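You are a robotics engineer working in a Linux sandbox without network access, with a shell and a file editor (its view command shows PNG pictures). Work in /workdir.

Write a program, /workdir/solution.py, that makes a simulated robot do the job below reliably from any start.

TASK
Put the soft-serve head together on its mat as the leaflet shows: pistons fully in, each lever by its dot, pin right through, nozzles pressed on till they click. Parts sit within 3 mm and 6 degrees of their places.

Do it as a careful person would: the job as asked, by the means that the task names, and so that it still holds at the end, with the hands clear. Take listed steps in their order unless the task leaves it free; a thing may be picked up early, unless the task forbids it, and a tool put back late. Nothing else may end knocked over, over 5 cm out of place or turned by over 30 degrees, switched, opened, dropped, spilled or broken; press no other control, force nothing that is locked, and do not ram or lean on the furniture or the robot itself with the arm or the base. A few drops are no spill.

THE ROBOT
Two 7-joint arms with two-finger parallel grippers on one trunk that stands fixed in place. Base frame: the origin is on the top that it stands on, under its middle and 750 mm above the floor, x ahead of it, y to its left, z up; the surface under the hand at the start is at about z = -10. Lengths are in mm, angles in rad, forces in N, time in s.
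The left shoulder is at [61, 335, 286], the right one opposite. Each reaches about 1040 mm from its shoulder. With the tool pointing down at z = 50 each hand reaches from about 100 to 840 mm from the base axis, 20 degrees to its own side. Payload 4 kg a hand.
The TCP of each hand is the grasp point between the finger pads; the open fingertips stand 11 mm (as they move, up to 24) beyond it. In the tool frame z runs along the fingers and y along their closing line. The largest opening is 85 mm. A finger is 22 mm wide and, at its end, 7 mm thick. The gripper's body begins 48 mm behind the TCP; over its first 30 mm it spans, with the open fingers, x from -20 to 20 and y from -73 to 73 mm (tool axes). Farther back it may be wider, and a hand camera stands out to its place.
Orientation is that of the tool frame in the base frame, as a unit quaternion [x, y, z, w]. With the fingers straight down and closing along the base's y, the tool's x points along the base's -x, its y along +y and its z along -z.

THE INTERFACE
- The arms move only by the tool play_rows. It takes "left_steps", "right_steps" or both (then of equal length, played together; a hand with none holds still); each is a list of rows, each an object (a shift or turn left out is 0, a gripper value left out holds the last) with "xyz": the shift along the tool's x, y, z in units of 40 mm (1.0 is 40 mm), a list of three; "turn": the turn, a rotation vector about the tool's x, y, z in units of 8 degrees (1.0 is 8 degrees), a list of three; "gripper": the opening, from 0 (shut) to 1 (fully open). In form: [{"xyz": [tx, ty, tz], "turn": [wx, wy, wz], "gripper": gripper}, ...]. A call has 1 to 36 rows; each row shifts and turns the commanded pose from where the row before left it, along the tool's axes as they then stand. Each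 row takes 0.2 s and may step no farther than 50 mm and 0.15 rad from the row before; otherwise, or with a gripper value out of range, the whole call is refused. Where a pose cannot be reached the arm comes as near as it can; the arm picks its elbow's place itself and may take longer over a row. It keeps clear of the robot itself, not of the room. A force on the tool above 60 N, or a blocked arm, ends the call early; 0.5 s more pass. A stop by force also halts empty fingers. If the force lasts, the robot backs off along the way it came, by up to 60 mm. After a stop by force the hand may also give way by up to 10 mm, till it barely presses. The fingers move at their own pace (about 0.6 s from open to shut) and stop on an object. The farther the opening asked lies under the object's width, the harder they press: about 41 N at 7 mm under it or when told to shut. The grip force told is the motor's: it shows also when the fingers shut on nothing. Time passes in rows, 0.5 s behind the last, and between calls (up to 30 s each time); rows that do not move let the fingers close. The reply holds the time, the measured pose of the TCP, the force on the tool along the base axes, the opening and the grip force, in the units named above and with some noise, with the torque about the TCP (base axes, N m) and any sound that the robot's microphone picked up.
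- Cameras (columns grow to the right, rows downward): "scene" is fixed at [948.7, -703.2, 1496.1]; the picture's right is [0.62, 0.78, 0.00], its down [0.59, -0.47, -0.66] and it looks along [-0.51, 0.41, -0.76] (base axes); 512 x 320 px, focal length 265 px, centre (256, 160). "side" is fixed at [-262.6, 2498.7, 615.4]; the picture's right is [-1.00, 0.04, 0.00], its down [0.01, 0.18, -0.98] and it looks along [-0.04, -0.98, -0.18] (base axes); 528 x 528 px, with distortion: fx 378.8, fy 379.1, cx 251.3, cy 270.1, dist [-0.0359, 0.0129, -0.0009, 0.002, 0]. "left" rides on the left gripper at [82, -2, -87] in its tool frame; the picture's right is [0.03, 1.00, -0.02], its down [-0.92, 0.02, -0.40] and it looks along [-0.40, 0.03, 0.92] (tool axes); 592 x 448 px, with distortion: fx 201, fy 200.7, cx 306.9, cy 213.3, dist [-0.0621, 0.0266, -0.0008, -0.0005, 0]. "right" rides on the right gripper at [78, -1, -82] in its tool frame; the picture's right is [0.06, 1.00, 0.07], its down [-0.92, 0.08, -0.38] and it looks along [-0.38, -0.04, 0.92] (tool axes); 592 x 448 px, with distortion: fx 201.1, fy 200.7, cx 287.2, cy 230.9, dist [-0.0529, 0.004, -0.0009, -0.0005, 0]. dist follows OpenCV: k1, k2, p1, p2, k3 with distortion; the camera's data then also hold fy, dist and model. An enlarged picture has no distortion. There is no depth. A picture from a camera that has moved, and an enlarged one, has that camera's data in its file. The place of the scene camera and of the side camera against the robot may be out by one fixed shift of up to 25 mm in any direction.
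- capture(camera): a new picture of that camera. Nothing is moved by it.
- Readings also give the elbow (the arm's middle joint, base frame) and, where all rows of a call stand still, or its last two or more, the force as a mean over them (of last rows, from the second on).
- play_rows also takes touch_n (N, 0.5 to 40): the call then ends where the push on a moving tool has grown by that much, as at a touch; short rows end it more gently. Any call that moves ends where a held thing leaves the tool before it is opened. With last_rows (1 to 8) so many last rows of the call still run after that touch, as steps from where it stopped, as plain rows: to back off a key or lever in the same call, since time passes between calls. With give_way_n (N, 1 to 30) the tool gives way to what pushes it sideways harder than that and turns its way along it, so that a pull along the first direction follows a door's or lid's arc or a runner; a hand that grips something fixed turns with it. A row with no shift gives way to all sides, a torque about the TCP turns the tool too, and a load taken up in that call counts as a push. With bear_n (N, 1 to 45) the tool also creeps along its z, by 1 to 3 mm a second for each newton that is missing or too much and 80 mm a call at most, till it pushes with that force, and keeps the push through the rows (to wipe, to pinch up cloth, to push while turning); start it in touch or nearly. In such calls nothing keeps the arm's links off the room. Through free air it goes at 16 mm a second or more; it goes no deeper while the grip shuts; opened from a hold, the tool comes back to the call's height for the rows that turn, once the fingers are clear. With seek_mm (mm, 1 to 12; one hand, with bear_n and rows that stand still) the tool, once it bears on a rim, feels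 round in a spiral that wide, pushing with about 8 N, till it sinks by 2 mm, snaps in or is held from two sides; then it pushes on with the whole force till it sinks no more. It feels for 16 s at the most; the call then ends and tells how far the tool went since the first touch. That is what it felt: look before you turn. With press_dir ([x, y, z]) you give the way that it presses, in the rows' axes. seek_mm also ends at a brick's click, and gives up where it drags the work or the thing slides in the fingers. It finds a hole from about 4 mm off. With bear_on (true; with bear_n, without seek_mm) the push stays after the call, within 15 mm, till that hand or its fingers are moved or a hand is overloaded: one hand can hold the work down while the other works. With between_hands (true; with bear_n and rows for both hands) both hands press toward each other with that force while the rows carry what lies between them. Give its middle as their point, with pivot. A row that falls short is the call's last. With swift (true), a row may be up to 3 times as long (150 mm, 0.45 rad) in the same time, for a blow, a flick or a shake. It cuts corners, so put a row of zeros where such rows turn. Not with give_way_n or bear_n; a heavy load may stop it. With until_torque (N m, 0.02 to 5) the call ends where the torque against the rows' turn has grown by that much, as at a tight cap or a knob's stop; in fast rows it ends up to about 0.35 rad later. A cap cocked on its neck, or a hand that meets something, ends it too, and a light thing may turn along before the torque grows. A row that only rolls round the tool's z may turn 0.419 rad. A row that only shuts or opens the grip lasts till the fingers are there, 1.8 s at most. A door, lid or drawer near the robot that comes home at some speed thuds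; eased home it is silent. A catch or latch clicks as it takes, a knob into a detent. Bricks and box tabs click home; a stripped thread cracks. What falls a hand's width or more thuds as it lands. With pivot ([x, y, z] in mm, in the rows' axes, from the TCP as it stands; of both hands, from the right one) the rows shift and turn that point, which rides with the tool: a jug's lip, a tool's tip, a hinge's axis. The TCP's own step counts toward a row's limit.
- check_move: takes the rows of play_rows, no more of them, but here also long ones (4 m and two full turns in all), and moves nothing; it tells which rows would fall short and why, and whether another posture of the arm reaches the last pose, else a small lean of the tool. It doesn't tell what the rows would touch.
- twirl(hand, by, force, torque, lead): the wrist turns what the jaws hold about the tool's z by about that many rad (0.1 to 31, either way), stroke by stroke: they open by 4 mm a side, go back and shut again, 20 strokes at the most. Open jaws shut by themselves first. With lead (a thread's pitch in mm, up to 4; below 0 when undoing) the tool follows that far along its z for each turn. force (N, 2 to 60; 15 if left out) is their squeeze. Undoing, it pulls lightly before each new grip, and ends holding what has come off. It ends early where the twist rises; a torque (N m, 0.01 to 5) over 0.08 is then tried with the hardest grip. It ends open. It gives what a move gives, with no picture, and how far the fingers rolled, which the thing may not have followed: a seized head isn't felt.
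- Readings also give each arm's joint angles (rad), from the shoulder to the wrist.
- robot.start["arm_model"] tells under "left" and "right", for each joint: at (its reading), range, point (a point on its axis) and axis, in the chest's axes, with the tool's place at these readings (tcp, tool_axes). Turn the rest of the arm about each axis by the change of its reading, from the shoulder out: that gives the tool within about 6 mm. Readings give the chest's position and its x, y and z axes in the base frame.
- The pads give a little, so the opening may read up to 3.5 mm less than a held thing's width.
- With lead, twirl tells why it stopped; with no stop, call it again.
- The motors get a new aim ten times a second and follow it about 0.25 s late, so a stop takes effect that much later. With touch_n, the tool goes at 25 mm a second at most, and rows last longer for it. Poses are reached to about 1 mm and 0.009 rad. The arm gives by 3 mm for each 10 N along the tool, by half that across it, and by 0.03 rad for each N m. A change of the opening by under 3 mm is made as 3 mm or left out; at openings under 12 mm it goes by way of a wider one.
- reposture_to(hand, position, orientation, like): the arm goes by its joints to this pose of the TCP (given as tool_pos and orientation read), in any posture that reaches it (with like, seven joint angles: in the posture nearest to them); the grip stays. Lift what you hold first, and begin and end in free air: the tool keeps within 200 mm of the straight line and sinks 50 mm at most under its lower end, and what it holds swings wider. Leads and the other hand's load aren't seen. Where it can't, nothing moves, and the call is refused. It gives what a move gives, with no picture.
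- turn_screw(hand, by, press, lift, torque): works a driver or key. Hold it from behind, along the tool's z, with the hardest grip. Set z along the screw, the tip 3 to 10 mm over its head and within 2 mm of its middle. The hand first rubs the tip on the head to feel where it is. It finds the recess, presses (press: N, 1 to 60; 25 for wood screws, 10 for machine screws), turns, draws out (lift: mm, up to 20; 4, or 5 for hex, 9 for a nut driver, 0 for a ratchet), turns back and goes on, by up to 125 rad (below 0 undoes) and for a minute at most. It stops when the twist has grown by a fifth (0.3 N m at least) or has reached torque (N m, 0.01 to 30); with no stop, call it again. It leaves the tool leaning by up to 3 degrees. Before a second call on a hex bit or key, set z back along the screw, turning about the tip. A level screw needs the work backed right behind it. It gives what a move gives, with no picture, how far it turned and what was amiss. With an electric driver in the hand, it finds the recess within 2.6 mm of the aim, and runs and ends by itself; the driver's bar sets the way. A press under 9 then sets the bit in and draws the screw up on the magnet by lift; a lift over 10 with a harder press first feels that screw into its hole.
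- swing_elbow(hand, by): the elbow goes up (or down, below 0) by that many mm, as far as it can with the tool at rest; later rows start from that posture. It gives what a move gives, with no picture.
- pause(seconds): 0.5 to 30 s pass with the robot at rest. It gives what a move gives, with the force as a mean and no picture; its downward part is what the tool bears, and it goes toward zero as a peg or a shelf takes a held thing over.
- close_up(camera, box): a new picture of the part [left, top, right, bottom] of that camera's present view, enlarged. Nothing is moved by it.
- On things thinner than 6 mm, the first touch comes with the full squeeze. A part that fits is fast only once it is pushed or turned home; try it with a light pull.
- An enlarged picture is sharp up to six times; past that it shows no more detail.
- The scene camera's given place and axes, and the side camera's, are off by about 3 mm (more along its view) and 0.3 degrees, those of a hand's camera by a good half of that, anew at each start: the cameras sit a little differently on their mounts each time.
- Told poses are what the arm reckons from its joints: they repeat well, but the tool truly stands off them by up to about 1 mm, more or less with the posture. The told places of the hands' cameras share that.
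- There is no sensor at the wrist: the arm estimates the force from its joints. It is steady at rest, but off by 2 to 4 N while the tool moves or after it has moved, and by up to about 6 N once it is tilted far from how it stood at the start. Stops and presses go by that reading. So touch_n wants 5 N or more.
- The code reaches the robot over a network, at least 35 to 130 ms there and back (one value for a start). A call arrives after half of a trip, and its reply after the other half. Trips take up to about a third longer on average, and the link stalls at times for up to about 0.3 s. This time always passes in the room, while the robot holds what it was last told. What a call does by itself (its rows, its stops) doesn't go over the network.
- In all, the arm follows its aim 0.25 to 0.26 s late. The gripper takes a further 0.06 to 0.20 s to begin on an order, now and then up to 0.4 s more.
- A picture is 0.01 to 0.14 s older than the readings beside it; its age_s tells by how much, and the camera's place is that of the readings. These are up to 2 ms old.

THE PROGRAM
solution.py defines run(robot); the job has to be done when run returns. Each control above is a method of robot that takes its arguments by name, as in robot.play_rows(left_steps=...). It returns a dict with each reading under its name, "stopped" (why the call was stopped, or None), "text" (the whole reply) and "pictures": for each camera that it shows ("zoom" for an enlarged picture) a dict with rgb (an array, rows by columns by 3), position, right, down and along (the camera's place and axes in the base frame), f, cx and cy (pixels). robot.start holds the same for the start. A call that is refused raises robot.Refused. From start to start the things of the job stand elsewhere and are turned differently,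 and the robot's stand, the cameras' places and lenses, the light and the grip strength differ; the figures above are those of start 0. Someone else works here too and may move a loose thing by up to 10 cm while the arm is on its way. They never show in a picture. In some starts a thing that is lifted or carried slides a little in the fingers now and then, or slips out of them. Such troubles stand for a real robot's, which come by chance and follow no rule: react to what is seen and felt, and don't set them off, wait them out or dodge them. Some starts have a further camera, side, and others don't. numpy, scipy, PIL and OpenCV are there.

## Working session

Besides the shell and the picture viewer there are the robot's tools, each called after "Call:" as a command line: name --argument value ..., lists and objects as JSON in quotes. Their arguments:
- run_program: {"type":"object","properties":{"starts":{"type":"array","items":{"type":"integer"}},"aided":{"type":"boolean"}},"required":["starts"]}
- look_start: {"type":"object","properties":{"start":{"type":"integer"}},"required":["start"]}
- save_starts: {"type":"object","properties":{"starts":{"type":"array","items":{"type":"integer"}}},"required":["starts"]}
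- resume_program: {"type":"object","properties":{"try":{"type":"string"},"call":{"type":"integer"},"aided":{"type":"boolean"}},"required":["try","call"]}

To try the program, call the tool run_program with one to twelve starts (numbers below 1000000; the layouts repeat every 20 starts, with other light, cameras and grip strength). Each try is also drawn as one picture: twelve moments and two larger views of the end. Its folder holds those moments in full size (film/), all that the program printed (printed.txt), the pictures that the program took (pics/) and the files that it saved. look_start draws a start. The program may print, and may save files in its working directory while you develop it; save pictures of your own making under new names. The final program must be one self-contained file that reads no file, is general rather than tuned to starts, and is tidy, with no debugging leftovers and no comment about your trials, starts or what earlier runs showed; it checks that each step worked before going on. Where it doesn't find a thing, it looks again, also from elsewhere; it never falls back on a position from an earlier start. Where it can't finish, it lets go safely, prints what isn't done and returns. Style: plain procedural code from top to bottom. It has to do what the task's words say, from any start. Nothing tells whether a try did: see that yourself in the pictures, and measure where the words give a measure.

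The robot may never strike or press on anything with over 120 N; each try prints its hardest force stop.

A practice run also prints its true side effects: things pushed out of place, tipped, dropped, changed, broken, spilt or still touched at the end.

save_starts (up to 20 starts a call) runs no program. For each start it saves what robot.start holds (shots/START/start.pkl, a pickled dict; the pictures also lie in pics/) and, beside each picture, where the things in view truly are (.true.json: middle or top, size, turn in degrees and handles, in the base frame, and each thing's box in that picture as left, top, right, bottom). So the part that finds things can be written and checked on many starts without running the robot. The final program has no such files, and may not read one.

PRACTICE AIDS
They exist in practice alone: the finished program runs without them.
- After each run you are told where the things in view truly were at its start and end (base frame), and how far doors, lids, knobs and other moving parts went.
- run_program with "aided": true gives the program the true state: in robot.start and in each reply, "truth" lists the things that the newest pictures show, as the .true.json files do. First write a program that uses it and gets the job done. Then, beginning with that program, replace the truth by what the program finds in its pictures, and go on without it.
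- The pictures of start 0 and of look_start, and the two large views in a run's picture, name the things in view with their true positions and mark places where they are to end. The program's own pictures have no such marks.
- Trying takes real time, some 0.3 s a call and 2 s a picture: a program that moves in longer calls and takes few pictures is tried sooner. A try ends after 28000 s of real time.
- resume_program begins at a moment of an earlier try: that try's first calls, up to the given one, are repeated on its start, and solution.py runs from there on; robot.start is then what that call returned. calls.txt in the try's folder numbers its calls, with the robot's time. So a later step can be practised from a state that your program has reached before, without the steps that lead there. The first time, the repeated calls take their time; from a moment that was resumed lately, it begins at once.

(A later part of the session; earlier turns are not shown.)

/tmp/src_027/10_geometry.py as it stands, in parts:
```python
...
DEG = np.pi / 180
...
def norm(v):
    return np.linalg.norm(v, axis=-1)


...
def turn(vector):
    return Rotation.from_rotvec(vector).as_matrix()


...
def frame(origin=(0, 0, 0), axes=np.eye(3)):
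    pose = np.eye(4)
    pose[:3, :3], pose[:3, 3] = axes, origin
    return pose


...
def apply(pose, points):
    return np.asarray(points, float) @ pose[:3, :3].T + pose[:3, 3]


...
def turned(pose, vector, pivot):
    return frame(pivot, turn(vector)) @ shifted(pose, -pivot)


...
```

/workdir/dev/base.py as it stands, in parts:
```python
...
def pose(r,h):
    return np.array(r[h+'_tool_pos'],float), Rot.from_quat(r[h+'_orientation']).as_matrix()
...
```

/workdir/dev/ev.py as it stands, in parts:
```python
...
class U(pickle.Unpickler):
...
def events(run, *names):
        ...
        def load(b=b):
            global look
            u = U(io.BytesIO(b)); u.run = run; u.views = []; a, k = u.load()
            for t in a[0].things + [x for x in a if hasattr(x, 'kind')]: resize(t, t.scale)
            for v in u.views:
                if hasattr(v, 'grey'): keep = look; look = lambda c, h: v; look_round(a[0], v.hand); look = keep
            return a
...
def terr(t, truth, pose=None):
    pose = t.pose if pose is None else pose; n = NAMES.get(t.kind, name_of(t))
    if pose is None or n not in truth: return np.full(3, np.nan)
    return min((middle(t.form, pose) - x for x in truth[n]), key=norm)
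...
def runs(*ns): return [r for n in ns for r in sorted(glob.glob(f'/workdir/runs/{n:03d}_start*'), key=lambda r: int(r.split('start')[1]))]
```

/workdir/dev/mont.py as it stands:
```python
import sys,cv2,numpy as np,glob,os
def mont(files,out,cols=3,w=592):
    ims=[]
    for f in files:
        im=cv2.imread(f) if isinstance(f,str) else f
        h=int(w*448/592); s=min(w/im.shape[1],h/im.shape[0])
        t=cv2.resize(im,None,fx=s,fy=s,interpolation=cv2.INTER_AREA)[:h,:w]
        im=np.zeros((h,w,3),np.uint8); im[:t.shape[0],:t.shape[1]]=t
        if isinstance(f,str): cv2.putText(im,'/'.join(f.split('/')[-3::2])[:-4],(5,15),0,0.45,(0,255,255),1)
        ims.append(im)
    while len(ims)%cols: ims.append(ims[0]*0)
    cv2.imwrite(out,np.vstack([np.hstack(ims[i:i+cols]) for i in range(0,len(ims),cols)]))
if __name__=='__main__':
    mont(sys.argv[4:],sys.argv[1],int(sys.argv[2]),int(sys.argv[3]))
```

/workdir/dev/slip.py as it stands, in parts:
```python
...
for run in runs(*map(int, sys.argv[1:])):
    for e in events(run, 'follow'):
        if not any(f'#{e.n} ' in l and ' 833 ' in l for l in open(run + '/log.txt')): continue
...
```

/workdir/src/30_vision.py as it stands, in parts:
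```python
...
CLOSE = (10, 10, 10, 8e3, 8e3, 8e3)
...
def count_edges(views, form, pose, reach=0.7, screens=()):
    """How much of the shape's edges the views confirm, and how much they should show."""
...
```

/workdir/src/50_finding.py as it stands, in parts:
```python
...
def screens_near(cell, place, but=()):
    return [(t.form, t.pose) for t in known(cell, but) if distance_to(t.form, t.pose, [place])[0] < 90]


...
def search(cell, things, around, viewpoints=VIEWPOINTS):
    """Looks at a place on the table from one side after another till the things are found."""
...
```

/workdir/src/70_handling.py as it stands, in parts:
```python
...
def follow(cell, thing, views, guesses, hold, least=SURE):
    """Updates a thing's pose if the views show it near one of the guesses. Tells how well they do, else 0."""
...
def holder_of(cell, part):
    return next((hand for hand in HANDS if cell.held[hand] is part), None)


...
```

```bash
cd /workdir && grep -n "TEXT" dev/trace.py | cut -c1-260; n=$(grep -n "LOSE the pink lever is not" runs/032_start183/log.txt | head -1 | cut -d: -f1); sed -n "$((n-75)),$((n+22))p" runs/032_start183/log.txt | grep -v "follow \(piston\|nozzle\|stopper\|brown\|yellow\)" | cut -c1-200 | tail -48
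```

```text
73:            if x and k not in ('close_up', 'capture'): LOG('TEXT', k, ' / '.join(x)[:150])
 906.4 #532 c218 . . . .  glide left 20 True off [-0.27 -0.45  3.9 ] rot [0.07 0.07 0.27] F [-0.57  3.36  3.3 ] oth [ 0.18  0.22 -0.8 ] seat[-0.38 -0.36 19.45] tilt[ 0.07 -0.07] roll-2.5
 908.0 #534 c218 . . . .  glide left 20 True off [ 0.36 -0.7   3.8 ] rot [-0.14  0.08 -0.05] F [-2.1   2.59  4.8 ] oth [ 0.18  0.22 -0.7 ] seat[ 0.25 -0.9  19.35] tilt[0.08 0.14] roll2.7
 909.9 #536 c218 . . . .  glide left 20 True off [-0.18 -0.8   3.7 ] rot [-0.03  0.2   0.11] F [-1.2   1.78  5.1 ] oth [ 0.28  0.23 -0.8 ] seat[ 0.42 -0.85 19.25] tilt[0.2  0.03] roll0.1
 911.6 #538 c218 . . . .  glide left 20 True off [ 0.07 -1.14  3.7 ] rot [-0.01  0.09  0.11] F [-2.2   0.76  5.2 ] oth [ 0.19  0.12 -0.8 ] seat[-0.96 -1.16 19.25] tilt[0.09 0.01] roll-1.3
 913.3 #540 c218 . . . .  glide left 20 True off [ 0.54 -1.25  3.5 ] rot [0.04 0.   0.26] F [-2.24  2.07  1.6 ] oth [ 0.18  0.22 -0.7 ] seat[-0.37 -1.19 19.05] tilt[ 0.   -0.04] roll1.7
 915.0 #542 c218 . . . .  glide left 20 True off [ 0.13 -0.96  3.6 ] rot [ 0.01 -0.02 -0.06] F [-2.32  0.05  4.8 ] oth [ 0.09  0.11 -0.7 ] seat[-0.29 -0.95 19.15] tilt[-0.02 -0.01] roll-2.9
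 916.6 #544 c218 . . . .  glide left 20 True off [ 0.23 -0.96  3.5 ] rot [-0.04  0.03 -0.21] F [-2.01  1.79  4.3 ] oth [ 0.19  0.12 -0.8 ] seat[-0.26 -1.01 19.05] tilt[0.03 0.04] roll2.6
 918.3 #546 c218 . . . .  glide left 20 True off [-0.11 -1.49  3.4 ] rot [-0.02  0.38  0.28] F [-2.45  3.96  4.1 ] oth [ 0.18  0.22 -0.8 ] seat[-0.22 -1.52 18.96] tilt[0.38 0.02] roll-2.5
 920.0 #548 c218 . . . .  glide left 20 True off [ 0.04 -0.99  3.6 ] rot [0.18 0.18 0.04] F [-0.99  3.51  3.3 ] oth [ 0.28  0.23 -0.9 ] seat[ 0.23 -0.73 19.15] tilt[ 0.18 -0.18] roll2.8
 921.8 #550 c218 . . . .  glide left 20 True off [ 0.13 -1.54  3.2 ] rot [ 0.04  0.2  -0.14] F [-1.65  2.23  3.6 ] oth [ 0.18  0.22 -0.9 ] seat[ 0.74 -1.48 18.75] tilt[ 0.2  -0.04] roll-1.5
 923.5 #552 c218 . . . .  glide left 20 True off [ 0.38 -1.57  3.3 ] rot [-0.01  0.17 -0.15] F [-1.22  1.07  1.1 ] oth [ 0.18  0.22 -0.9 ] seat[ 1.04 -1.59 18.85] tilt[0.17 0.01] roll1.3
 925.2 #554 c218 . . . .  glide left 20 True off [-0.32 -1.86  3.3 ] rot [0.07 0.08 0.11] F [-0.03  2.11  4.  ] oth [ 0.17  0.32 -0.6 ] seat[-1.34 -1.77 18.85] tilt[ 0.08 -0.07] roll-2.7
 926.9 #556 c218 . . . .  glide left 20 True off [-0.03 -1.85  3.2 ] rot [0.02 0.12 0.2 ] F [-0.19  2.6   2.8 ] oth [ 0.17  0.32 -0.8 ] seat[-1.1  -1.82 18.75] tilt[ 0.12 -0.02] roll3.0
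 928.5 #558 c218 . . . .  glide left 20 True off [-0.47 -2.28  3.2 ] rot [0.07 0.07 0.2 ] F [-0.83  0.21  3.3 ] oth [ 0.18  0.22 -0.7 ] seat[ 0.32 -2.19 18.75] tilt[ 0.07 -0.07] roll-2.6
 930.2 #560 c218 . . . .  glide left 20 True off [-0.29 -2.08  3.1 ] rot [-0.03  0.29 -0.21] F [-2.27  0.55  1.5 ] oth [ 0.17  0.32 -0.8 ] seat[ 0.2  -2.13 18.65] tilt[0.29 0.03] roll2.6
 931.9 #562 c218 . . . .  glide left 20 True off [-0.04 -1.74  3.2 ] rot [-0.05 -0.31  0.09] F [-0.12  1.09  1.9 ] oth [ 0.18  0.22 -0.8 ] seat[-0.94 -1.81 18.74] tilt[-0.31  0.05] roll0.1
 933.8 #564 c218 . . . .  glide left 20 True off [-0.04 -2.31  3.3 ] rot [-0.07 -0.08  0.2 ] F [-0.87  2.42  2.1 ] oth [ 0.27  0.33 -0.8 ] seat[ 0.07 -2.41 18.84] tilt[-0.08  0.07] roll-4.0
 935.7 #566 c218 . . . .  glide left 20 True off [ 0.1  -2.27  3.  ] rot [-0.01 -0.02 -0.06] F [-2.12  1.88  2.2 ] oth [ 0.17  0.32 -0.8 ] seat[ 0.13 -2.28 18.55] tilt[-0.02  0.01] roll4.1
 937.4 #568 c218 . . . .  glide left 20 True off [ 0.1  -1.93  1.7 ] rot [ 0.01  0.05 -0.06] F [ 0.83  2.51 -0.9 ] oth [ 0.18  0.22 -0.8 ] seat[ 1.37 -1.91 17.25] tilt[ 0.05 -0.01] roll-0.1
 937.4 #569 c218 . . . . .  TEXT play_rows stopped in row 5 (left hand): the force on the tool changed by as much as was asked; the commanded pose now lies on the row's line, as far along as th
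 938.9 #569 c218 . . . .  glide left 14 8.5 False off [ 0.12 -2.13 17.35] rot [ 0.01  0.05 -0.06] F [0.43 0.65 0.3 ] oth [ 0.18  0.22 -0.8 ] seat[ 1.39 -2.1  15.65] tilt[ 0.05 -0.01] roll-0.1
 938.9 #569 c218 . .  press  {'left': array([-0., -0., -1.])} 4 19.65 [-2.4  2.5  0.6] 
 939.6 #570 c218 . . .  glide left 60 True off [ 0.25 -2.76  1.66] rot [-0.14  0.01 -0.05] F [0.18 1.13 2.5 ] oth [ 0.08  0.21 -0.9 ] seat[ 1.55 -2.22 15.55] tilt[0.01 0.14] roll-0.1
 940.4 #571 c218 . . .  glide left 60 True off [-0.14 -2.2   2.4 ] rot [-0.37  0.03 -0.05] F [0.24 0.53 4.7 ] oth [ 0.19  0.12 -0.8 ] seat[ 0.96 -1.42 15.15] tilt[0.06 0.24] roll-0.1
 941.1 #572 c218 . . .  glide left 50 True off [-0.22 -2.67  0.2 ] rot [ 0.01  0.05 -0.06] F [ 0.58  1.17 -0.2 ] oth [ 0.08  0.21 -0.9 ] seat[ 1.05 -2.65 15.35] tilt[ 0.05 -0.01] roll-0.1
 941.1 #572 c218 . .  press -> False
 941.1 #572 c218 . .  let_go  left 30.10 
 943.2 #576 c218 . .  follow block True 0.67 [575] 1 moved [ 0.1  -0.01 -0.09] 0.1deg err[-1.08 -0.83  0.94] 
 943.2 #576 c218 . .  follow pink lever False 0.18 [575, 576] 1 moved [ 0.78 -2.76 15.35] 0.1deg err[ 15.89 -88.74  86.53] seat[ 1.05 -2.65 15.35] tilt[ 0.05 -0.01] roll-0.1
 943.2 #576 c219 . .  follow pink lever False 0.17 [575, 576] 8 moved [ 0.78 -2.76  7.85] 0.1deg err[ 15.89 -88.74  86.53] seat[ 1.05 -2.65 15.35] tilt[ 0.05 -0.01] roll-0.1
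 943.2 #576 c219 . .  follow pink lever False 0.15 [575, 576] 5 moved [ 0.78 -2.76 -1.15] 0.1deg err[ 15.89 -88.74  86.53] seat[ 1.05 -2.65 15.35] tilt[ 0.05 -0.01] roll-0.1
 943.2 #576 c219 . .  look_over  [pink lever] 
 955.4 #582 c219 . . .  follow block True 0.58 [581] 1 moved [ 0.12  0.53 -0.04] 0.1deg err[-0.96 -0.3   1.  ] 
 955.4 #582 c219 . . .  follow pink lever False 0.14 [581, 582] 1 moved [ 0.78 -2.76 15.35] 0.1deg err[ 16.04 -88.27  86.58] seat[ 1.05 -2.65 15.35] tilt[ 0.05 -0.01] roll-0.1
 955.4 #582 c220 . . .  follow pink lever False 0.14 [581, 582] 8 moved [ 0.78 -2.76  7.85] 0.1deg err[ 16.04 -88.27  86.58] seat[ 1.05 -2.65 15.35] tilt[ 0.05 -0.01] roll-0.1
 955.4 #582 c220 . . .  follow pink lever False 0.17 [581, 582] 5 moved [ 0.78 -2.76 -1.15] 0.1deg err[ 16.04 -88.27  86.58] seat[ 1.05 -2.65 15.35] tilt[ 0.05 -0.01] roll-0.1
 963.5 #586 c220 . . .  follow block True 0.56 [585] 1 moved [-0.15 -0.39 -0.1 ] 0.1deg err[-1.11 -0.69  0.93] 
 963.5 #586 c220 . . .  follow pink lever False 0.07 [585, 586] 1 moved [ 0.78 -2.76 15.35] 0.1deg err[ 15.85 -88.58  86.52] seat[ 1.05 -2.65 15.35] tilt[ 0.05 -0.01] roll-0.1
 963.5 #586 c221 . . .  follow pink lever False 0.09 [585, 586] 8 moved [ 0.78 -2.76  7.85] 0.1deg err[ 15.85 -88.58  86.52] seat[ 1.05 -2.65 15.35] tilt[ 0.05 -0.01] roll-0.1
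 963.5 #586 c221 . . .  follow pink lever False 0.09 [585, 586] 5 moved [ 0.78 -2.76 -1.15] 0.1deg err[ 15.85 -88.58  86.52] seat[ 1.05 -2.65 15.35] tilt[ 0.05 -0.01] roll-0.1
 975.4 #591 c222 . . .  follow block True 0.63 [590] 1 moved [0.14 0.17 0.07] 0.1deg err[-0.97 -0.52  1.11] 
 975.4 #591 c222 . . .  follow pink lever False 0.18 [590, 591] 1 moved [ 0.78 -2.76 15.35] 0.1deg err[ 16.05 -88.53  86.69] seat[ 1.05 -2.65 15.35] tilt[ 0.05 -0.01] roll-0.1
 975.4 #591 c222 . . .  follow pink lever False 0.19 [590, 591] 8 moved [ 0.78 -2.76  7.85] 0.1deg err[ 16.05 -88.53  86.69] seat[ 1.05 -2.65 15.35] tilt[ 0.05 -0.01] roll-0.1
 975.4 #591 c223 . . .  follow pink lever False 0.23 [590, 591] 5 moved [ 0.78 -2.76 -1.15] 0.1deg err[ 16.05 -88.53  86.69] seat[ 1.05 -2.65 15.35] tilt[ 0.05 -0.01] roll-0.1
 975.4 #591 c223 . . .  LOSE the pink lever is not in its seat
 975.4 #591 c223  fit_part  pink lever 
 975.4 #591 c223 .  look_over  list11 
 980.3 #595 c223 . .  follow block True 0.57 [594] 1 moved [0.06 0.19 0.1 ] 0.0deg err[-0.9  -0.33  1.14] 
```

```bash
cd /workdir && python dev/lg.py 032_start183 500 528 'piston|nozzle|stopper|brown|yellow|glide left 20' | cut -c1-190 | tail -22; python dev/lg.py 032_start183 596 700 'piston|nozzle|stopper|brown|yellow|glide|follow|stand' | cut -c1-170 | head -24; ls runs/032_start183/o05[01]*.jpg runs/032_start183/o057*.jpg
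```

```text
864 #501 f block 0.59 g1 moved [0.1 0 0.2] 0deg err[-0.9 -1.3 1.2] 
864 #501 f pink lever NO 0.29 g1 moved [0 0 0] 0deg err[-0.5 13.2 2.4] seat[1.8 -4.2 63.1] tilt[-5.8 15.3] roll0.8
864 #501 f pink lever 0.41 g833 err[0.6 11 1.1] seat[0.3 0.2 59] tilt[-0.2 2.4] roll-0.2
870 #504 f block NO 0.54 g1 moved [0 0 0.2] 0deg err[-0.9 -1.3 1.2] 
870 #504 f block 0.54 g9 err[-0.6 -1.5 1.1] 
870 #504 f pink lever 0.39 g1 moved [0.4 0.8 0] 1.3deg err[1.4 11.7 1.7] seat[-0.3 1.9 24.2] tilt[0 -1.2] roll0.4
870 #504 f pink lever NO 0.39 g833 err[1.4 11.7 1.7] seat[-0.3 1.9 24.2] tilt[0 -1.2] roll0.4
876 #507 f block 0.56 g1 moved [-0.5 0.5 0.1] 0deg err[-1.1 -1 1.2] 
876 #507 f pink lever 0.39 g1 moved [-0.9 1.3 -0.1] 2.3deg err[1.2 13 1.1] seat[0.1 2.3 25.4] tilt[-0.2 -2.2] roll0.4
876 #507 f pink lever NO 0.38 g833 err[1.2 13 1.1] seat[0.1 2.3 25.4] tilt[-0.2 -2.2] roll0.4
881 #510 f block NO 0.54 g1 moved [0 0 0.1] 0deg err[-1.1 -1 1.2] 
881 #510 f block 0.54 g9 err[-1.2 -0.8 1.3] 
881 #510 f pink lever 0.37 g1 moved [0.1 -0.3 0.4] 0.8deg err[1.2 12.8 0.3] seat[0.2 -0.7 24.8] tilt[-0.1 0.7] roll-0.6
881 #510 f pink lever NO 0.37 g833 err[1.2 12.8 0.3] seat[0.2 -0.7 24.8] tilt[-0.1 0.7] roll-0.6
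    !20.1/1/y3
889 #512 dab_in left pink lever 
1011 #603 find_again pink lever 
1019 #605 search  [pink lever] [650.05 1
1026 #611 recognise pink lever 55% [608, 611] <[626.1 252.8 10.3] z[0.4 0.9 0] x[0.1 -0.1 -1]> err[-1.4 -0.3 0.4]
1026 #611 pick_up pink lever 
1026 #611 best_pick pink lever -> {hand=left tool=<[-18.5 0 41] z[1 0 0] x[0 0 1]> width=17.4 opening=33.4}
1056 #618 close_on left pink lever -> True
1056 #618 grab left 17.2
1058 #620 hand_over left pink lever 
1082 #628 close_on right pink lever -> True
1082 #628 grab right 17.2
1082 #628 let_go left 31.2 
1085 #630 hand_over -> right
1085 #631 insert  right pink lever 
1102 #638 enter  [right left] pink lever
1110 #645 press  
1112 #648 press -> False
1112 #648 let_go right 29.2 
1114 #652 look_over list11 
1145 #667 press  
1148 #671 press -> False
1160 #681 fit_part pin 
1160 #681 pick_up pin 
1160 #681 best_pick pin -> {hand=left tool=<[14.9 0 83.1] z[-1 0 0.3] x[-0.3 0 -1]> width=5.7 opening=21.7}
1181 #689 close_on left pin -> True
runs/032_start183/o0500.jpg
runs/032_start183/o0501.jpg
runs/032_start183/o0503.jpg
runs/032_start183/o0504.jpg
runs/032_start183/o0506.jpg
runs/032_start183/o0507.jpg
runs/032_start183/o0509.jpg
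runs/032_start183/o0510.jpg
runs/032_start183/o0575.jpg
runs/032_start183/o0576.jpg
```

```bash
cd /workdir && grep -E "pink lever" runs/032_start183/log.txt | head -22 | cut -c1-210; python dev/mont.py v/a.jpg 2 600 runs/032_start183/o0501.jpg runs/032_start183/o0504.jpg $(grep -m1 "recognise pink" runs/032_start183/log.txt | sed 's/.*% \[\([0-9]*\), \([0-9]*\)\].*/\1 \2/' | xargs -n1 printf "runs/032_start183/o%04d.jpg ")
```

```text
 110.3 #59 c100 .  recognise pink lever 47% [49, 59] <[621.7 -73.6  30. ] z[-0.06 -0.33  0.94] x[-0.98  0.19  0.  ]> err[-1.4   0.86  0.53]
 819.0 #483 c193  fit_part  pink lever 
 819.0 #483 c193 .  pick_up  pink lever 
 819.0 #483 c193 . .  best_pick  pink lever -> {hand=left tool=<[ 2.  -3.5 82.6] z[-0.13  0.22 -0.97] x[-0.48  0.84  0.26]> width=17.43 opening=33.43}
 836.3 #489 c194 . .  follow pink lever True 0.46 [489] 9 moved [-0.41 -1.94  0.35] 1.4deg err[-1.81 -1.08  0.88] 
 841.2 #493 c194 . .  close_on  left pink lever -> True
 842.7 #495 c194 .  follow pink lever True 0.31 [495] 1 moved [-0.27  0.38 -0.69] 2.8deg err[-3.47 -4.78 -2.38] 
 842.7 #495 c196 .  follow pink lever True 0.41 [495] 833 moved [ 10.57 -28.5  -19.35] 50.5deg err[ -2.49 -10.96  -3.93] 
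 842.7 #495 c196 .  insert  left pink lever {rolls=[<[0. 0. 0.] z[0. 0. 1.] x[1. 0. 0.]>] short=0.00} 
 855.0 #498 c196 . .  follow pink lever False 0.29 [498] 1 moved [0. 0. 0.] 0.0deg err[ 1.35 10.72 -1.12] seat[ 1.13  1.09 56.51] tilt[-0.16  0.25] roll-0.2
 855.0 #498 c198 . .  follow pink lever True 0.40 [498] 833 moved [-13.01  31.97 -14.2 ] 23.9deg err[-0.36 13.09  2.62] seat[ 2.02 -4.28 63.38] tilt[-5.8  15.27] roll0.8
 863.6 #499 c198 . .  enter  [left right] pink lever {rolls=[<[0. 0. 0.] z[0. 0. 1.] x[1. 0. 0.]>] short=0.00} 
 863.6 #499 c198 . . .  aim  [left right] pink lever {rolls=[<[0. 0. 0.] z[0. 0. 1.] x[1. 0. 0.]>] short=0.00} 
 863.6 #501 c199 . . . .  follow pink lever False 0.29 [500, 501] 1 moved [0. 0. 0.] 0.0deg err[-0.46 13.19  2.42] seat[ 1.78 -4.16 63.14] tilt[-5.8  15.26] roll0.8
 863.6 #501 c203 . . . .  follow pink lever True 0.41 [500, 501] 833 moved [ -9.57  25.84 -16.52] 54.2deg err[ 0.64 11.04  1.15] seat[ 0.3   0.23 59.05] tilt[-0.25  2.43] roll-0.2
 869.8 #504 c204 . . . .  follow pink lever True 0.39 [503, 504] 1 moved [ 0.36  0.85 -0.04] 1.3deg err[ 1.41 11.66  1.74] seat[-0.26  1.92 24.24] tilt[-0.04 -1.22] roll0.4
 869.8 #504 c208 . . . .  follow pink lever False 0.39 [503, 504] 833 moved [-9.56 25.38 -8.71] 40.0deg err[ 1.41 11.66  1.74] seat[-0.26  1.92 24.24] tilt[-0.04 -1.22] roll0.4
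 876.3 #507 c209 . . . .  follow pink lever True 0.39 [506, 507] 1 moved [-0.94  1.27 -0.15] 2.3deg err[ 1.16 12.98  1.09] seat[ 0.13  2.32 25.44] tilt[-0.22 -2.24] roll0.4
 876.3 #507 c213 . . . .  follow pink lever False 0.38 [506, 507] 833 moved [-9.49 25.7  -8.33] 40.0deg err[ 1.16 12.98  1.09] seat[ 0.13  2.32 25.44] tilt[-0.22 -2.24] roll0.4
 881.4 #510 c213 . . . .  follow pink lever True 0.37 [509, 510] 1 moved [ 0.08 -0.26  0.43] 0.8deg err[ 1.16 12.75  0.28] seat[ 0.18 -0.7  24.84] tilt[-0.06  0.72] roll-0.6
 881.4 #510 c218 . . . .  follow pink lever False 0.37 [509, 510] 833 moved [-9.17 25.13 -9.34] 40.0deg err[ 1.16 12.75  0.28] seat[ 0.18 -0.7  24.84] tilt[-0.06  0.72] roll-0.6
 888.9 #512 c218 . . .  dab_in  left pink lever 
```

View /workdir/v/a.jpg

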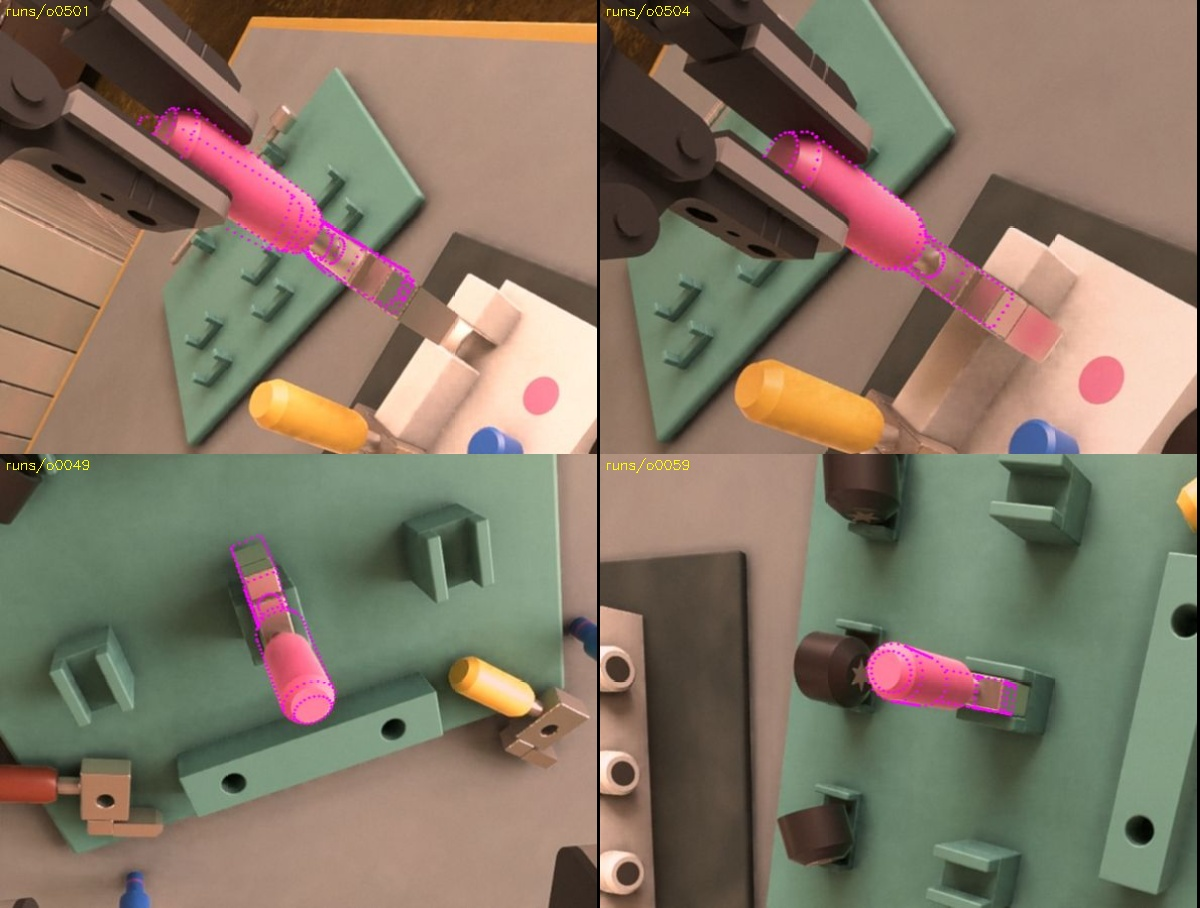

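```bash
cd /workdir && cat dev/ev.py; sed -n 1,53p dev/trace.py | cut -c1-220; sed -n 64,90p dev/trace.py | cut -c1-220
```

```text
import sys, pickle, glob, time, io, json, os; sys.path.insert(0, '/workdir/dev')
for f in sorted(glob.glob('/workdir/src/*.py')): exec(compile(open(f).read(), f, 'exec'))
from mont import mont
np.set_printoptions(precision=2, suppress=True, linewidth=190)
@functools.lru_cache(4)
def pics(run):
    out = {}
    for f in glob.glob(run + '/pics/*.json'):
        if 'true' in f: continue
        p = json.load(open(f)); out[tuple(p['position']), p['f'], p['cx'], p['cy'], p.get('age_s')] = (f[:-4] + 'png', p)
    return out
class U(pickle.Unpickler):
    def persistent_load(s, p):
        if p[0] == 'none': return None
        if p[0] == 'plain': return p[1]
        if p[0] == 'form': return None if p[1] is None else gripper_shape(p[1])
        f, pic = pics(s.run)[p[1]['key']]; v = as_view(dict(pic, rgb=cv2.imread(f)[:, :, ::-1])); vars(v).update(p[1]); s.views.append(v); return v
def events(run, *names):
    run = run if os.path.isdir(run) else '/workdir/runs/' + run
    out, f = [], open(run + '/events.pkl', 'rb')
    while True:
        try: name, n, truth, b = pickle.load(f)
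        except Exception: return out
        def load(b=b):
            global look
            u = U(io.BytesIO(b)); u.run = run; u.views = []; a, k = u.load()
            for t in a[0].things + [x for x in a if hasattr(x, 'kind')]: resize(t, t.scale)
            for v in u.views:
                if hasattr(v, 'grey'): keep = look; look = lambda c, h: v; look_round(a[0], v.hand); look = keep
            return a
        if not names or name in names: out.append(Record(name=name, n=n, truth=truth, load=load))
NAMES = {'pin': 'pivot pin', 'nozzle': 'star nozzle', 'stopper': 'air bleed stopper', 'block': 'dispenser block'}
def terr(t, truth, pose=None):
    pose = t.pose if pose is None else pose; n = NAMES.get(t.kind, name_of(t))
    if pose is None or n not in truth: return np.full(3, np.nan)
    return min((middle(t.form, pose) - x for x in truth[n]), key=norm)
def draw(view, items, im=None, r=14):
    if im is None: im = view.rgb[:, :, ::-1].copy()
    for form, pose in items:
        P, D, W = outline(form, pose, view.pose[:3, 3]); P = P[W > 0]; W = W[W > 0]; k = visible(view, P, items)
        for p, w in zip(project(view, P[k]), W[k]):
            cv2.circle(im, tuple(int(x) for x in np.round(p * 16)), r, (255, 0, 255) if w > .5 else (255, 128, 0), -1, cv2.LINE_AA, 4)
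    return im
def runs(*ns): return [r for n in ns for r in sorted(glob.glob(f'/workdir/runs/{n:03d}_start*'), key=lambda r: int(r.split('start')[1]))]


# ======== development tracing
import pickle, time, traceback
np.set_printoptions(precision=2, suppress=True, linewidth=200)
_LOG = open('log.txt', 'w'); _S = Record(depth=0, cell=None, n=0, truth={}, k=0)
def LOG(*a):
    t = _S.cell.reading.get('time_s', 0) if _S.cell else 0
    print(f'{t:6.1f} #{_S.n} c{time.process_time():.0f} ' + '. ' * _S.depth, *a, file=_LOG); _LOG.flush()
def _fmt(a):
    if isinstance(a, Record):
        if hasattr(a, 'robot'): return ''
        if hasattr(a, 'kind'): return name_of(a)
        if hasattr(a, 'rgb'): return 'view'
        return '{' + ' '.join(f'{k}={_fmt(v)}' for k, v in vars(a).items()) + '}'
    if isinstance(a, np.ndarray):
        return f'<{np.round(a[:3,3],1)} z{a[:3,2]} x{a[:3,0]}>' if a.shape == (4, 4) else str(a) if a.size < 8 else f'arr{a.shape}'
    if isinstance(a, (list, tuple, collections.deque)): return '[' + ' '.join(map(_fmt, a)) + ']' if len(a) < 4 else f'list{len(a)}'
    return f'{a:.2f}' if isinstance(a, float) else str(a)
def _wrap(name, enter=True, after=None):
    if name not in globals(): return
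    f = globals()[name]
    def g(*a, **k):
        if enter: LOG(name, *[_fmt(x) for x in a], k or '')
        _S.depth += 1
        try: r = f(*a, **k)
        finally: _S.depth -= 1
        if after: after(r, *a, **k)
        elif not enter or r is not None: LOG(name, *([] if enter else [_fmt(x) for x in a[:3]]), '->', _fmt(r))
        return r
    globals()[name] = g
def _terr(t):
    n = {'pin': 'pivot pin', 'nozzle': 'star nozzle', 'stopper': 'air bleed stopper', 'block': 'dispenser block'}.get(t.kind, name_of(t))
    if t.pose is None or n not in _S.truth: return ''
    c = middle(t.form, t.pose); return 'err' + str(min((c - x for x in _S.truth[n]), key=norm))
def _draw(tag, views, thing):
    if thing.pose is None: return
    for i, view in enumerate(views):
        im = getattr(view, 'im', None)
        if im is None: im = view.im = view.rgb[:, :, ::-1].copy()
        P, D, W = outline(thing.form, thing.pose, view.pose[:3, 3]); P = P[W > 0]
        for p in project(view, P[visible(view, P, [(thing.form, thing.pose)])]):
            cv2.circle(im, tuple(int(x) for x in np.round(p * 16)), 12, (255, 0, 255) if thing.seat is not None else (255, 128, 0), -1, cv2.LINE_AA, 4)
        cv2.imwrite(f'o{view.n:04d}.jpg', im, [cv2.IMWRITE_JPEG_QUALITY, 80])
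def _rel(cell, t):
    if t.seat is None or t.pose is None or cell.block.pose is None: return ''
    r = inverse(seat_pose(cell, t)) @ t.pose
    return f'seat{r[:3,3]} tilt{r[:2,2]/DEG}' + (f' roll{r[1,0]/DEG:.1f}' if t.kind == 'lever' else '') if norm(r[:2, 3]) < 25 else ''
def _follow(r, cell, t, views, guesses, hold, sure=None):
    if t.pose is None: return LOG('follow', name_of(t), bool(r), f'{_S.sc[-1]:.2f}', [v.n for v in views])
    LOG('follow', name_of(t), bool(r), f'{_S.sc[-1]:.2f}', [v.n for v in views], len(guesses), 'moved', middle(t.form, t.pose) - middle(t.form, guesses[len(guesses) // 2 if len(guesses) < 100 else 0]),
        f'{norm(turn_between(guesses[0], t.pose))/DEG:.1f}deg', _terr(t), _rel(cell, t)); _draw('f', views, t)
def _recognise(r, cell, t, ss):
class _Robot:
    def __init__(s, r): s.r = r; s.start = r.start; s.Refused = r.Refused
    def __getattr__(s, k):
        def g(**kw):
            try: r = getattr(s.r, k)(**kw)
            except s.Refused as e: _S.n += 1; LOG('REFUSED', k, str(e)[:200], kw.get('hand') and (joint_angles(_S.cell, kw['hand']), np.array(kw['like']), tool_pose(_S.cell, kw['hand'])[:3, 3], np.array(kw['position'])))
            _S.n += 1
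            for n in {t['name'] for t in r.get('truth') or []}: _S.truth[n] = [np.array(t['centre']) for t in r['truth'] if t['name'] == n]
            x = [l for l in r['text'].splitlines() if not l.startswith(('left_', 'right_', 'chest', 'time_s', 'left joints', 'right joints', 'head', 'hardest', 'stops so'))]
            if x and k not in ('close_up', 'capture'): LOG('TEXT', k, ' / '.join(x)[:150])
            return r
        return g
for _n in 'dab_in back_out make_room rake_out search find_again pick_up hand_over lay_down aim let_go press_home brace insert fit_part withdraw look_over press enter feed'.split(): _wrap(_n)
for _n in 'best_pick find_level close_on stand_aside best_push'.split(): _wrap(_n, False)
_wrap('follow', False, _follow); _wrap('recognise', False, _recognise); _wrap('glide_together', False, _glide); _wrap('hand_view', False, _view); _wrap('new_cell', False, _cell)
_wrap('grab', False, lambda r, c, h, p: LOG('grab', h, p.width)); _wrap('lose', False, lambda r, p, w: LOG('LOSE', r))
_wrap('survey_block', False, lambda r, c: LOG('block', _fmt(c.block.pose), f'{c.block.scale*166:.1f} {_S.sc[-1]:.2f}', _terr(c.block), c.mount))
import io
_EV = open('events.pkl', 'wb'); _FORMS = {}
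class _P(pickle.Pickler):
    def persistent_id(s, o):
        if isinstance(o, _Robot): return ('none',)
        if isinstance(o, dict) and 'time_s' in o and 'text' in o: return ('plain', {k: v for k, v in o.items() if k not in ('pictures', 'text', 'truth')})
        if isinstance(o, Record):
            if hasattr(o, 'rgb'): return ('view', {k: v for k, v in vars(o).items() if k not in ('rgb', 'slopes', 'im', 'free')})
            if hasattr(o, 'skin') and len(o.hulls) != 2: return ('form', _FORMS.get(id(o)))
def _snap(name):
```

```bash
cd /workdir; sed -n '90,$p' dev/trace.py | cut -c1-220; cat > dev/twin.py <<'EOF'
from ev import *
for run in runs(*map(int, sys.argv[1:])):
    out = []
    for e in events(run, 'check_grip'):
        cell, hand, part, views = e.load()
        if part.kind != 'lever': continue
        p0 = part.pose; r = []
        for g in (p0, p0 @ frame(axes=turn(np.pi * Z))):
            gs = [turned(g, a * DEG * g[:3, 0], apply(g, 60 * Z)) for a in (-6, -3, 0, 3, 6)]
            s = follow(cell, part, views, gs, CLOSE, 0); sc = screens_near(cell, part.pose[:3, 3], [part])
            r.append((s, count_edges(views, part.form, part.pose, screens=sc)[0], norm(terr(part, e.truth))))
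        out.append(f"{r[0][0]*100:.0f}/{r[1][0]*100:.0f}" + (f"(#{e.n} n{r[0][1]:.0f}/{r[1][1]:.0f} e{r[0][2]:.0f}/{r[1][2]:.0f})" if r[1][0] > r[0][0] - 0.03 or r[0][2] > 5 else ''))
    print(run[-12:], *out, flush=True)
EOF
cd dev && (timeout 550 python twin.py 32 > /tmp/a.txt 2>&1 & timeout 550 python twin.py 27 > /tmp/b.txt 2>&1; wait); cat /tmp/a.txt /tmp/b.txt
```

```text
def _snap(name):
    f = globals()[name]
    def g(*a, **k):
        b = io.BytesIO(); _P(b).dump((a, k)); pickle.dump((name, _S.n, dict(_S.truth), b.getvalue()), _EV); _EV.flush()
        return f(*a, **k)
    globals()[name] = g
for _n in 'find_level size_block calibrate recognise follow best_pick best_placing best_handover best_push best_brace best_rest travel read_dots fit_part insert press_home'.split():
    if _n in globals(): _snap(_n)
_wrap('gripper_shape', False, lambda r, gap: _FORMS.__setitem__(id(r), gap))
_wrap('as_view', False, lambda v, p, *a: setattr(v, 'key', (tuple(float(x) for x in p['position']), float(p['f']), float(p['cx']), float(p['cy']), p.get('age_s'))))
def _main(f):
    def run(robot):
        try: f(robot)
        except Exception: LOG('CRASH', traceback.format_exc()); raise
    return run
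run = _main(run)
def _leaf(r, cell, thing, views, *a):
    if thing is cell.leaflet and r and not _S.k:
        _S.k = 1
        for h in HANDS:
            c = apply(thing.pose @ SHEET, [(-210, 148, 0), (210, 148, 0), (210, -148, 0), (-210, -148, 0)]); v = look_at(cell, h, c, 5)
            M = cv2.getPerspectiveTransform(np.float32(project(v, c)), np.float32([(0, 0), (630, 0), (630, 445), (0, 445)]))
            cv2.imwrite(f'leaf_{h}.jpg', cv2.warpPerspective(v.rgb[:, :, ::-1], M, (630, 445)))
_wrap('find_level', False, _leaf)
032_start180
032_start182
032_start183
032_start185
032_start188
032_start189
032_start191
032_start192
032_start193
032_start195
032_start196
032_start198
027_start140
027_start141
027_start145
027_start146
027_start147
027_start148
027_start149
027_start150
027_start151
027_start152
027_start155
027_start158
```

```bash
cd /workdir && python - <<'EOF'
s=open('dev/twin.py').read()
s=s.replace("events(run, 'check_grip')","events(run, 'follow')").replace("cell, hand, part, views = e.load()","cell, part, views, guesses, *_ = e.load()").replace("if part.kind != 'lever': continue","if part.kind != 'lever' or len(guesses) > 1 or not holder_of(cell, part): continue")
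s=s.replace("    out = []\n","    out = []\n    import re; ns = {int(m[1]) for l in open(run + '/log.txt') if (m := re.search(r'#(\\d+) .* follow \\w+ lever', l))}\n").replace("        cell, part, views","        if e.n not in ns: continue\n        cell, part, views")
open('dev/twin.py','w').write(s)
EOF
cd dev && (timeout 550 python twin.py 32 > /tmp/a.txt 2>&1 & timeout 550 python twin.py 27 > /tmp/b.txt 2>&1; wait); cat /tmp/a.txt /tmp/b.txt
```

```text
032_start180 58/50 63/43 61/28 58/27 58/34 57/32 58/28 46/27 55/37 55/41 69/57 62/37 54/30 51/32 52/35 49/35
032_start182 63/38 13/15(#402 n22/21 e10/17) 62/33 62/40 63/37 63/32 59/35 53/32 63/17 66/35 58/29 55/31 56/34 55/37 57/35 51/26 46/27 49/31
032_start183 52/30 78/54 69/51 52/43 54/42 57/46 58/44 58/52 55/41 34/24 48/36 49/40 40/39(#495 n70/54 e10/6) 34/46(#498 n61/69 e8/3) 29/30(#501 n87/87 e13/4) 40/50(#504 n125/164 e13/2) 38/51(#507 n114/160 e12/1) 37/49(#510 n110/155 e13/1) 61/52 78/60 63/48 49/42 52/42 53/45
032_start185 54/34 52/33 49/33 49/34 63/52 69/50 72/35 58/30 58/35 55/37 61/59(#442 n49/49 e2/14) 52/49 59/52 58/54
032_start188 53/31 53/38 62/30 54/31 49/29 51/32 57/45 67/45 66/29 54/25 52/29 52/34 54/31 51/29 57/38 60/43
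032_start189 59/31 65/65(#339 n93/69 e1/14) 72/60 74/58 58/44 64/52 66/61 73/39 71/35 64/32 62/38 61/40 72/62 62/39 62/46 61/49
032_start191 57/33 62/37 59/49 60/37 60/41 59/38 54/33 69/53 62/49 64/35 60/40 61/43 63/32 57/50 51/44 39/38(#438 n89/78 e2/14) 46/42 48/40
032_start192 66/33 66/52 66/47 44/35 46/36 52/41 58/28 60/35 67/33 54/30 56/34 50/36 62/46 64/51 63/46 47/32 47/35 50/37
032_start193 64/46 59/38 53/38 52/42 65/38 64/30 58/28 54/28 57/32 56/37 69/55 65/33 65/33 51/26 55/31 54/33
032_start195 63/44 68/65 65/51 49/41 50/39 55/38 58/32 54/35 57/32 52/30 55/37 53/36 66/51 63/38 61/34 50/31 52/35 49/37
032_start196 55/32 72/51 60/52 55/42 57/46 56/45 61/49 60/37 55/28 59/32 58/37 55/35 54/30 51/23 52/32 49/31
032_start198 62/33 69/43 65/55 61/63(#440 n95/70 e1/14) 49/48(#443 n79/53 e0/14) 51/49(#446 n148/143 e1/14) 50/46 60/53 64/45 66/31 59/25 57/35 55/37 59/39 64/27 65/33 58/29 56/36 59/41
027_start140 58/27 47/29 51/34 53/34 70/48 47/44(#420 n72/46 e0/12) 48/42 49/46 59/36 61/49 54/42 50/38 54/36 52/38
027_start141 56/30 39/38(#428 n46/46 e3/12) 59/26 47/24 45/27 50/35 64/55 58/37 61/31 51/29 52/35 55/36 54/40 55/37 54/39 53/42
027_start145 72/53 61/34 61/39 58/40 55/38 59/40 55/28 63/48 67/27 56/32 54/34 62/37 57/42 64/51 61/39 42/37 51/40 55/44
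027_start146 61/27 70/72(#425 n87/86 e4/15) 58/44 54/47 58/47 55/50 61/32 63/62(#470 n68/45 e1/13) 65/57 55/38 55/40 56/43 58/52 51/41 52/44 57/50
027_start147 51/25 52/28 63/55 61/52 48/42 48/39 48/41 66/54 44/54(#383 n54/60 e2/19) 45/32 49/34 65/49 67/65(#415 n104/86 e1/14) 63/61(#421 n118/95 e0/14) 52/49 56/47 54/47
027_start148 60/34 58/46 68/38 58/31 56/36 59/37 62/52 69/49 69/37 61/32 61/35 66/45 62/31 57/28 56/35 57/38
027_start149 59/47 57/49 64/54 51/42 54/48 54/46 66/63(#427 n109/92 e1/14) 71/33 64/32 55/29 55/36 58/40 60/49 45/40 53/42 55/49
027_start150 66/36 56/52 58/47 57/40 58/44 60/41 67/55 72/71(#515 n101/59 e1/13) 67/62 50/52(#525 n95/81 e2/12) 52/49 52/49(#532 n158/151 e2/13) 54/30 54/26 51/34 53/34
027_start151 65/54 60/31 74/35 58/31 57/36 60/37 68/51 62/55 62/53 55/47 58/41 56/45 72/39 61/54 63/60(#486 n85/61 e1/14) 55/64(#489 n75/56 e1/14) 51/47 54/52(#495 n158/148 e1/14)
027_start152 61/31 60/36 63/43 42/33 47/39 52/40 58/31 73/69 68/64 56/61(#402 n101/80 e1/13) 62/56 61/55 63/45 65/54 62/49 45/38 46/38 48/39
027_start155 57/37 60/40 58/46 54/46 59/43 51/46 51/35 49/33 46/31 43/31 57/42 59/28 56/33 41/29 47/32 48/35 53/27 52/24 51/28 56/63(#500 n81/61 e2/16) 54/48 54/44 53/39 48/40
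027_start158 58/33 63/61(#355 n74/41 e1/15) 68/52 57/52 53/46 60/40 57/44 63/57 69/59 68/36 49/32 56/36 58/40 60/55 75/33 63/31 52/31 53/33 54/39
```

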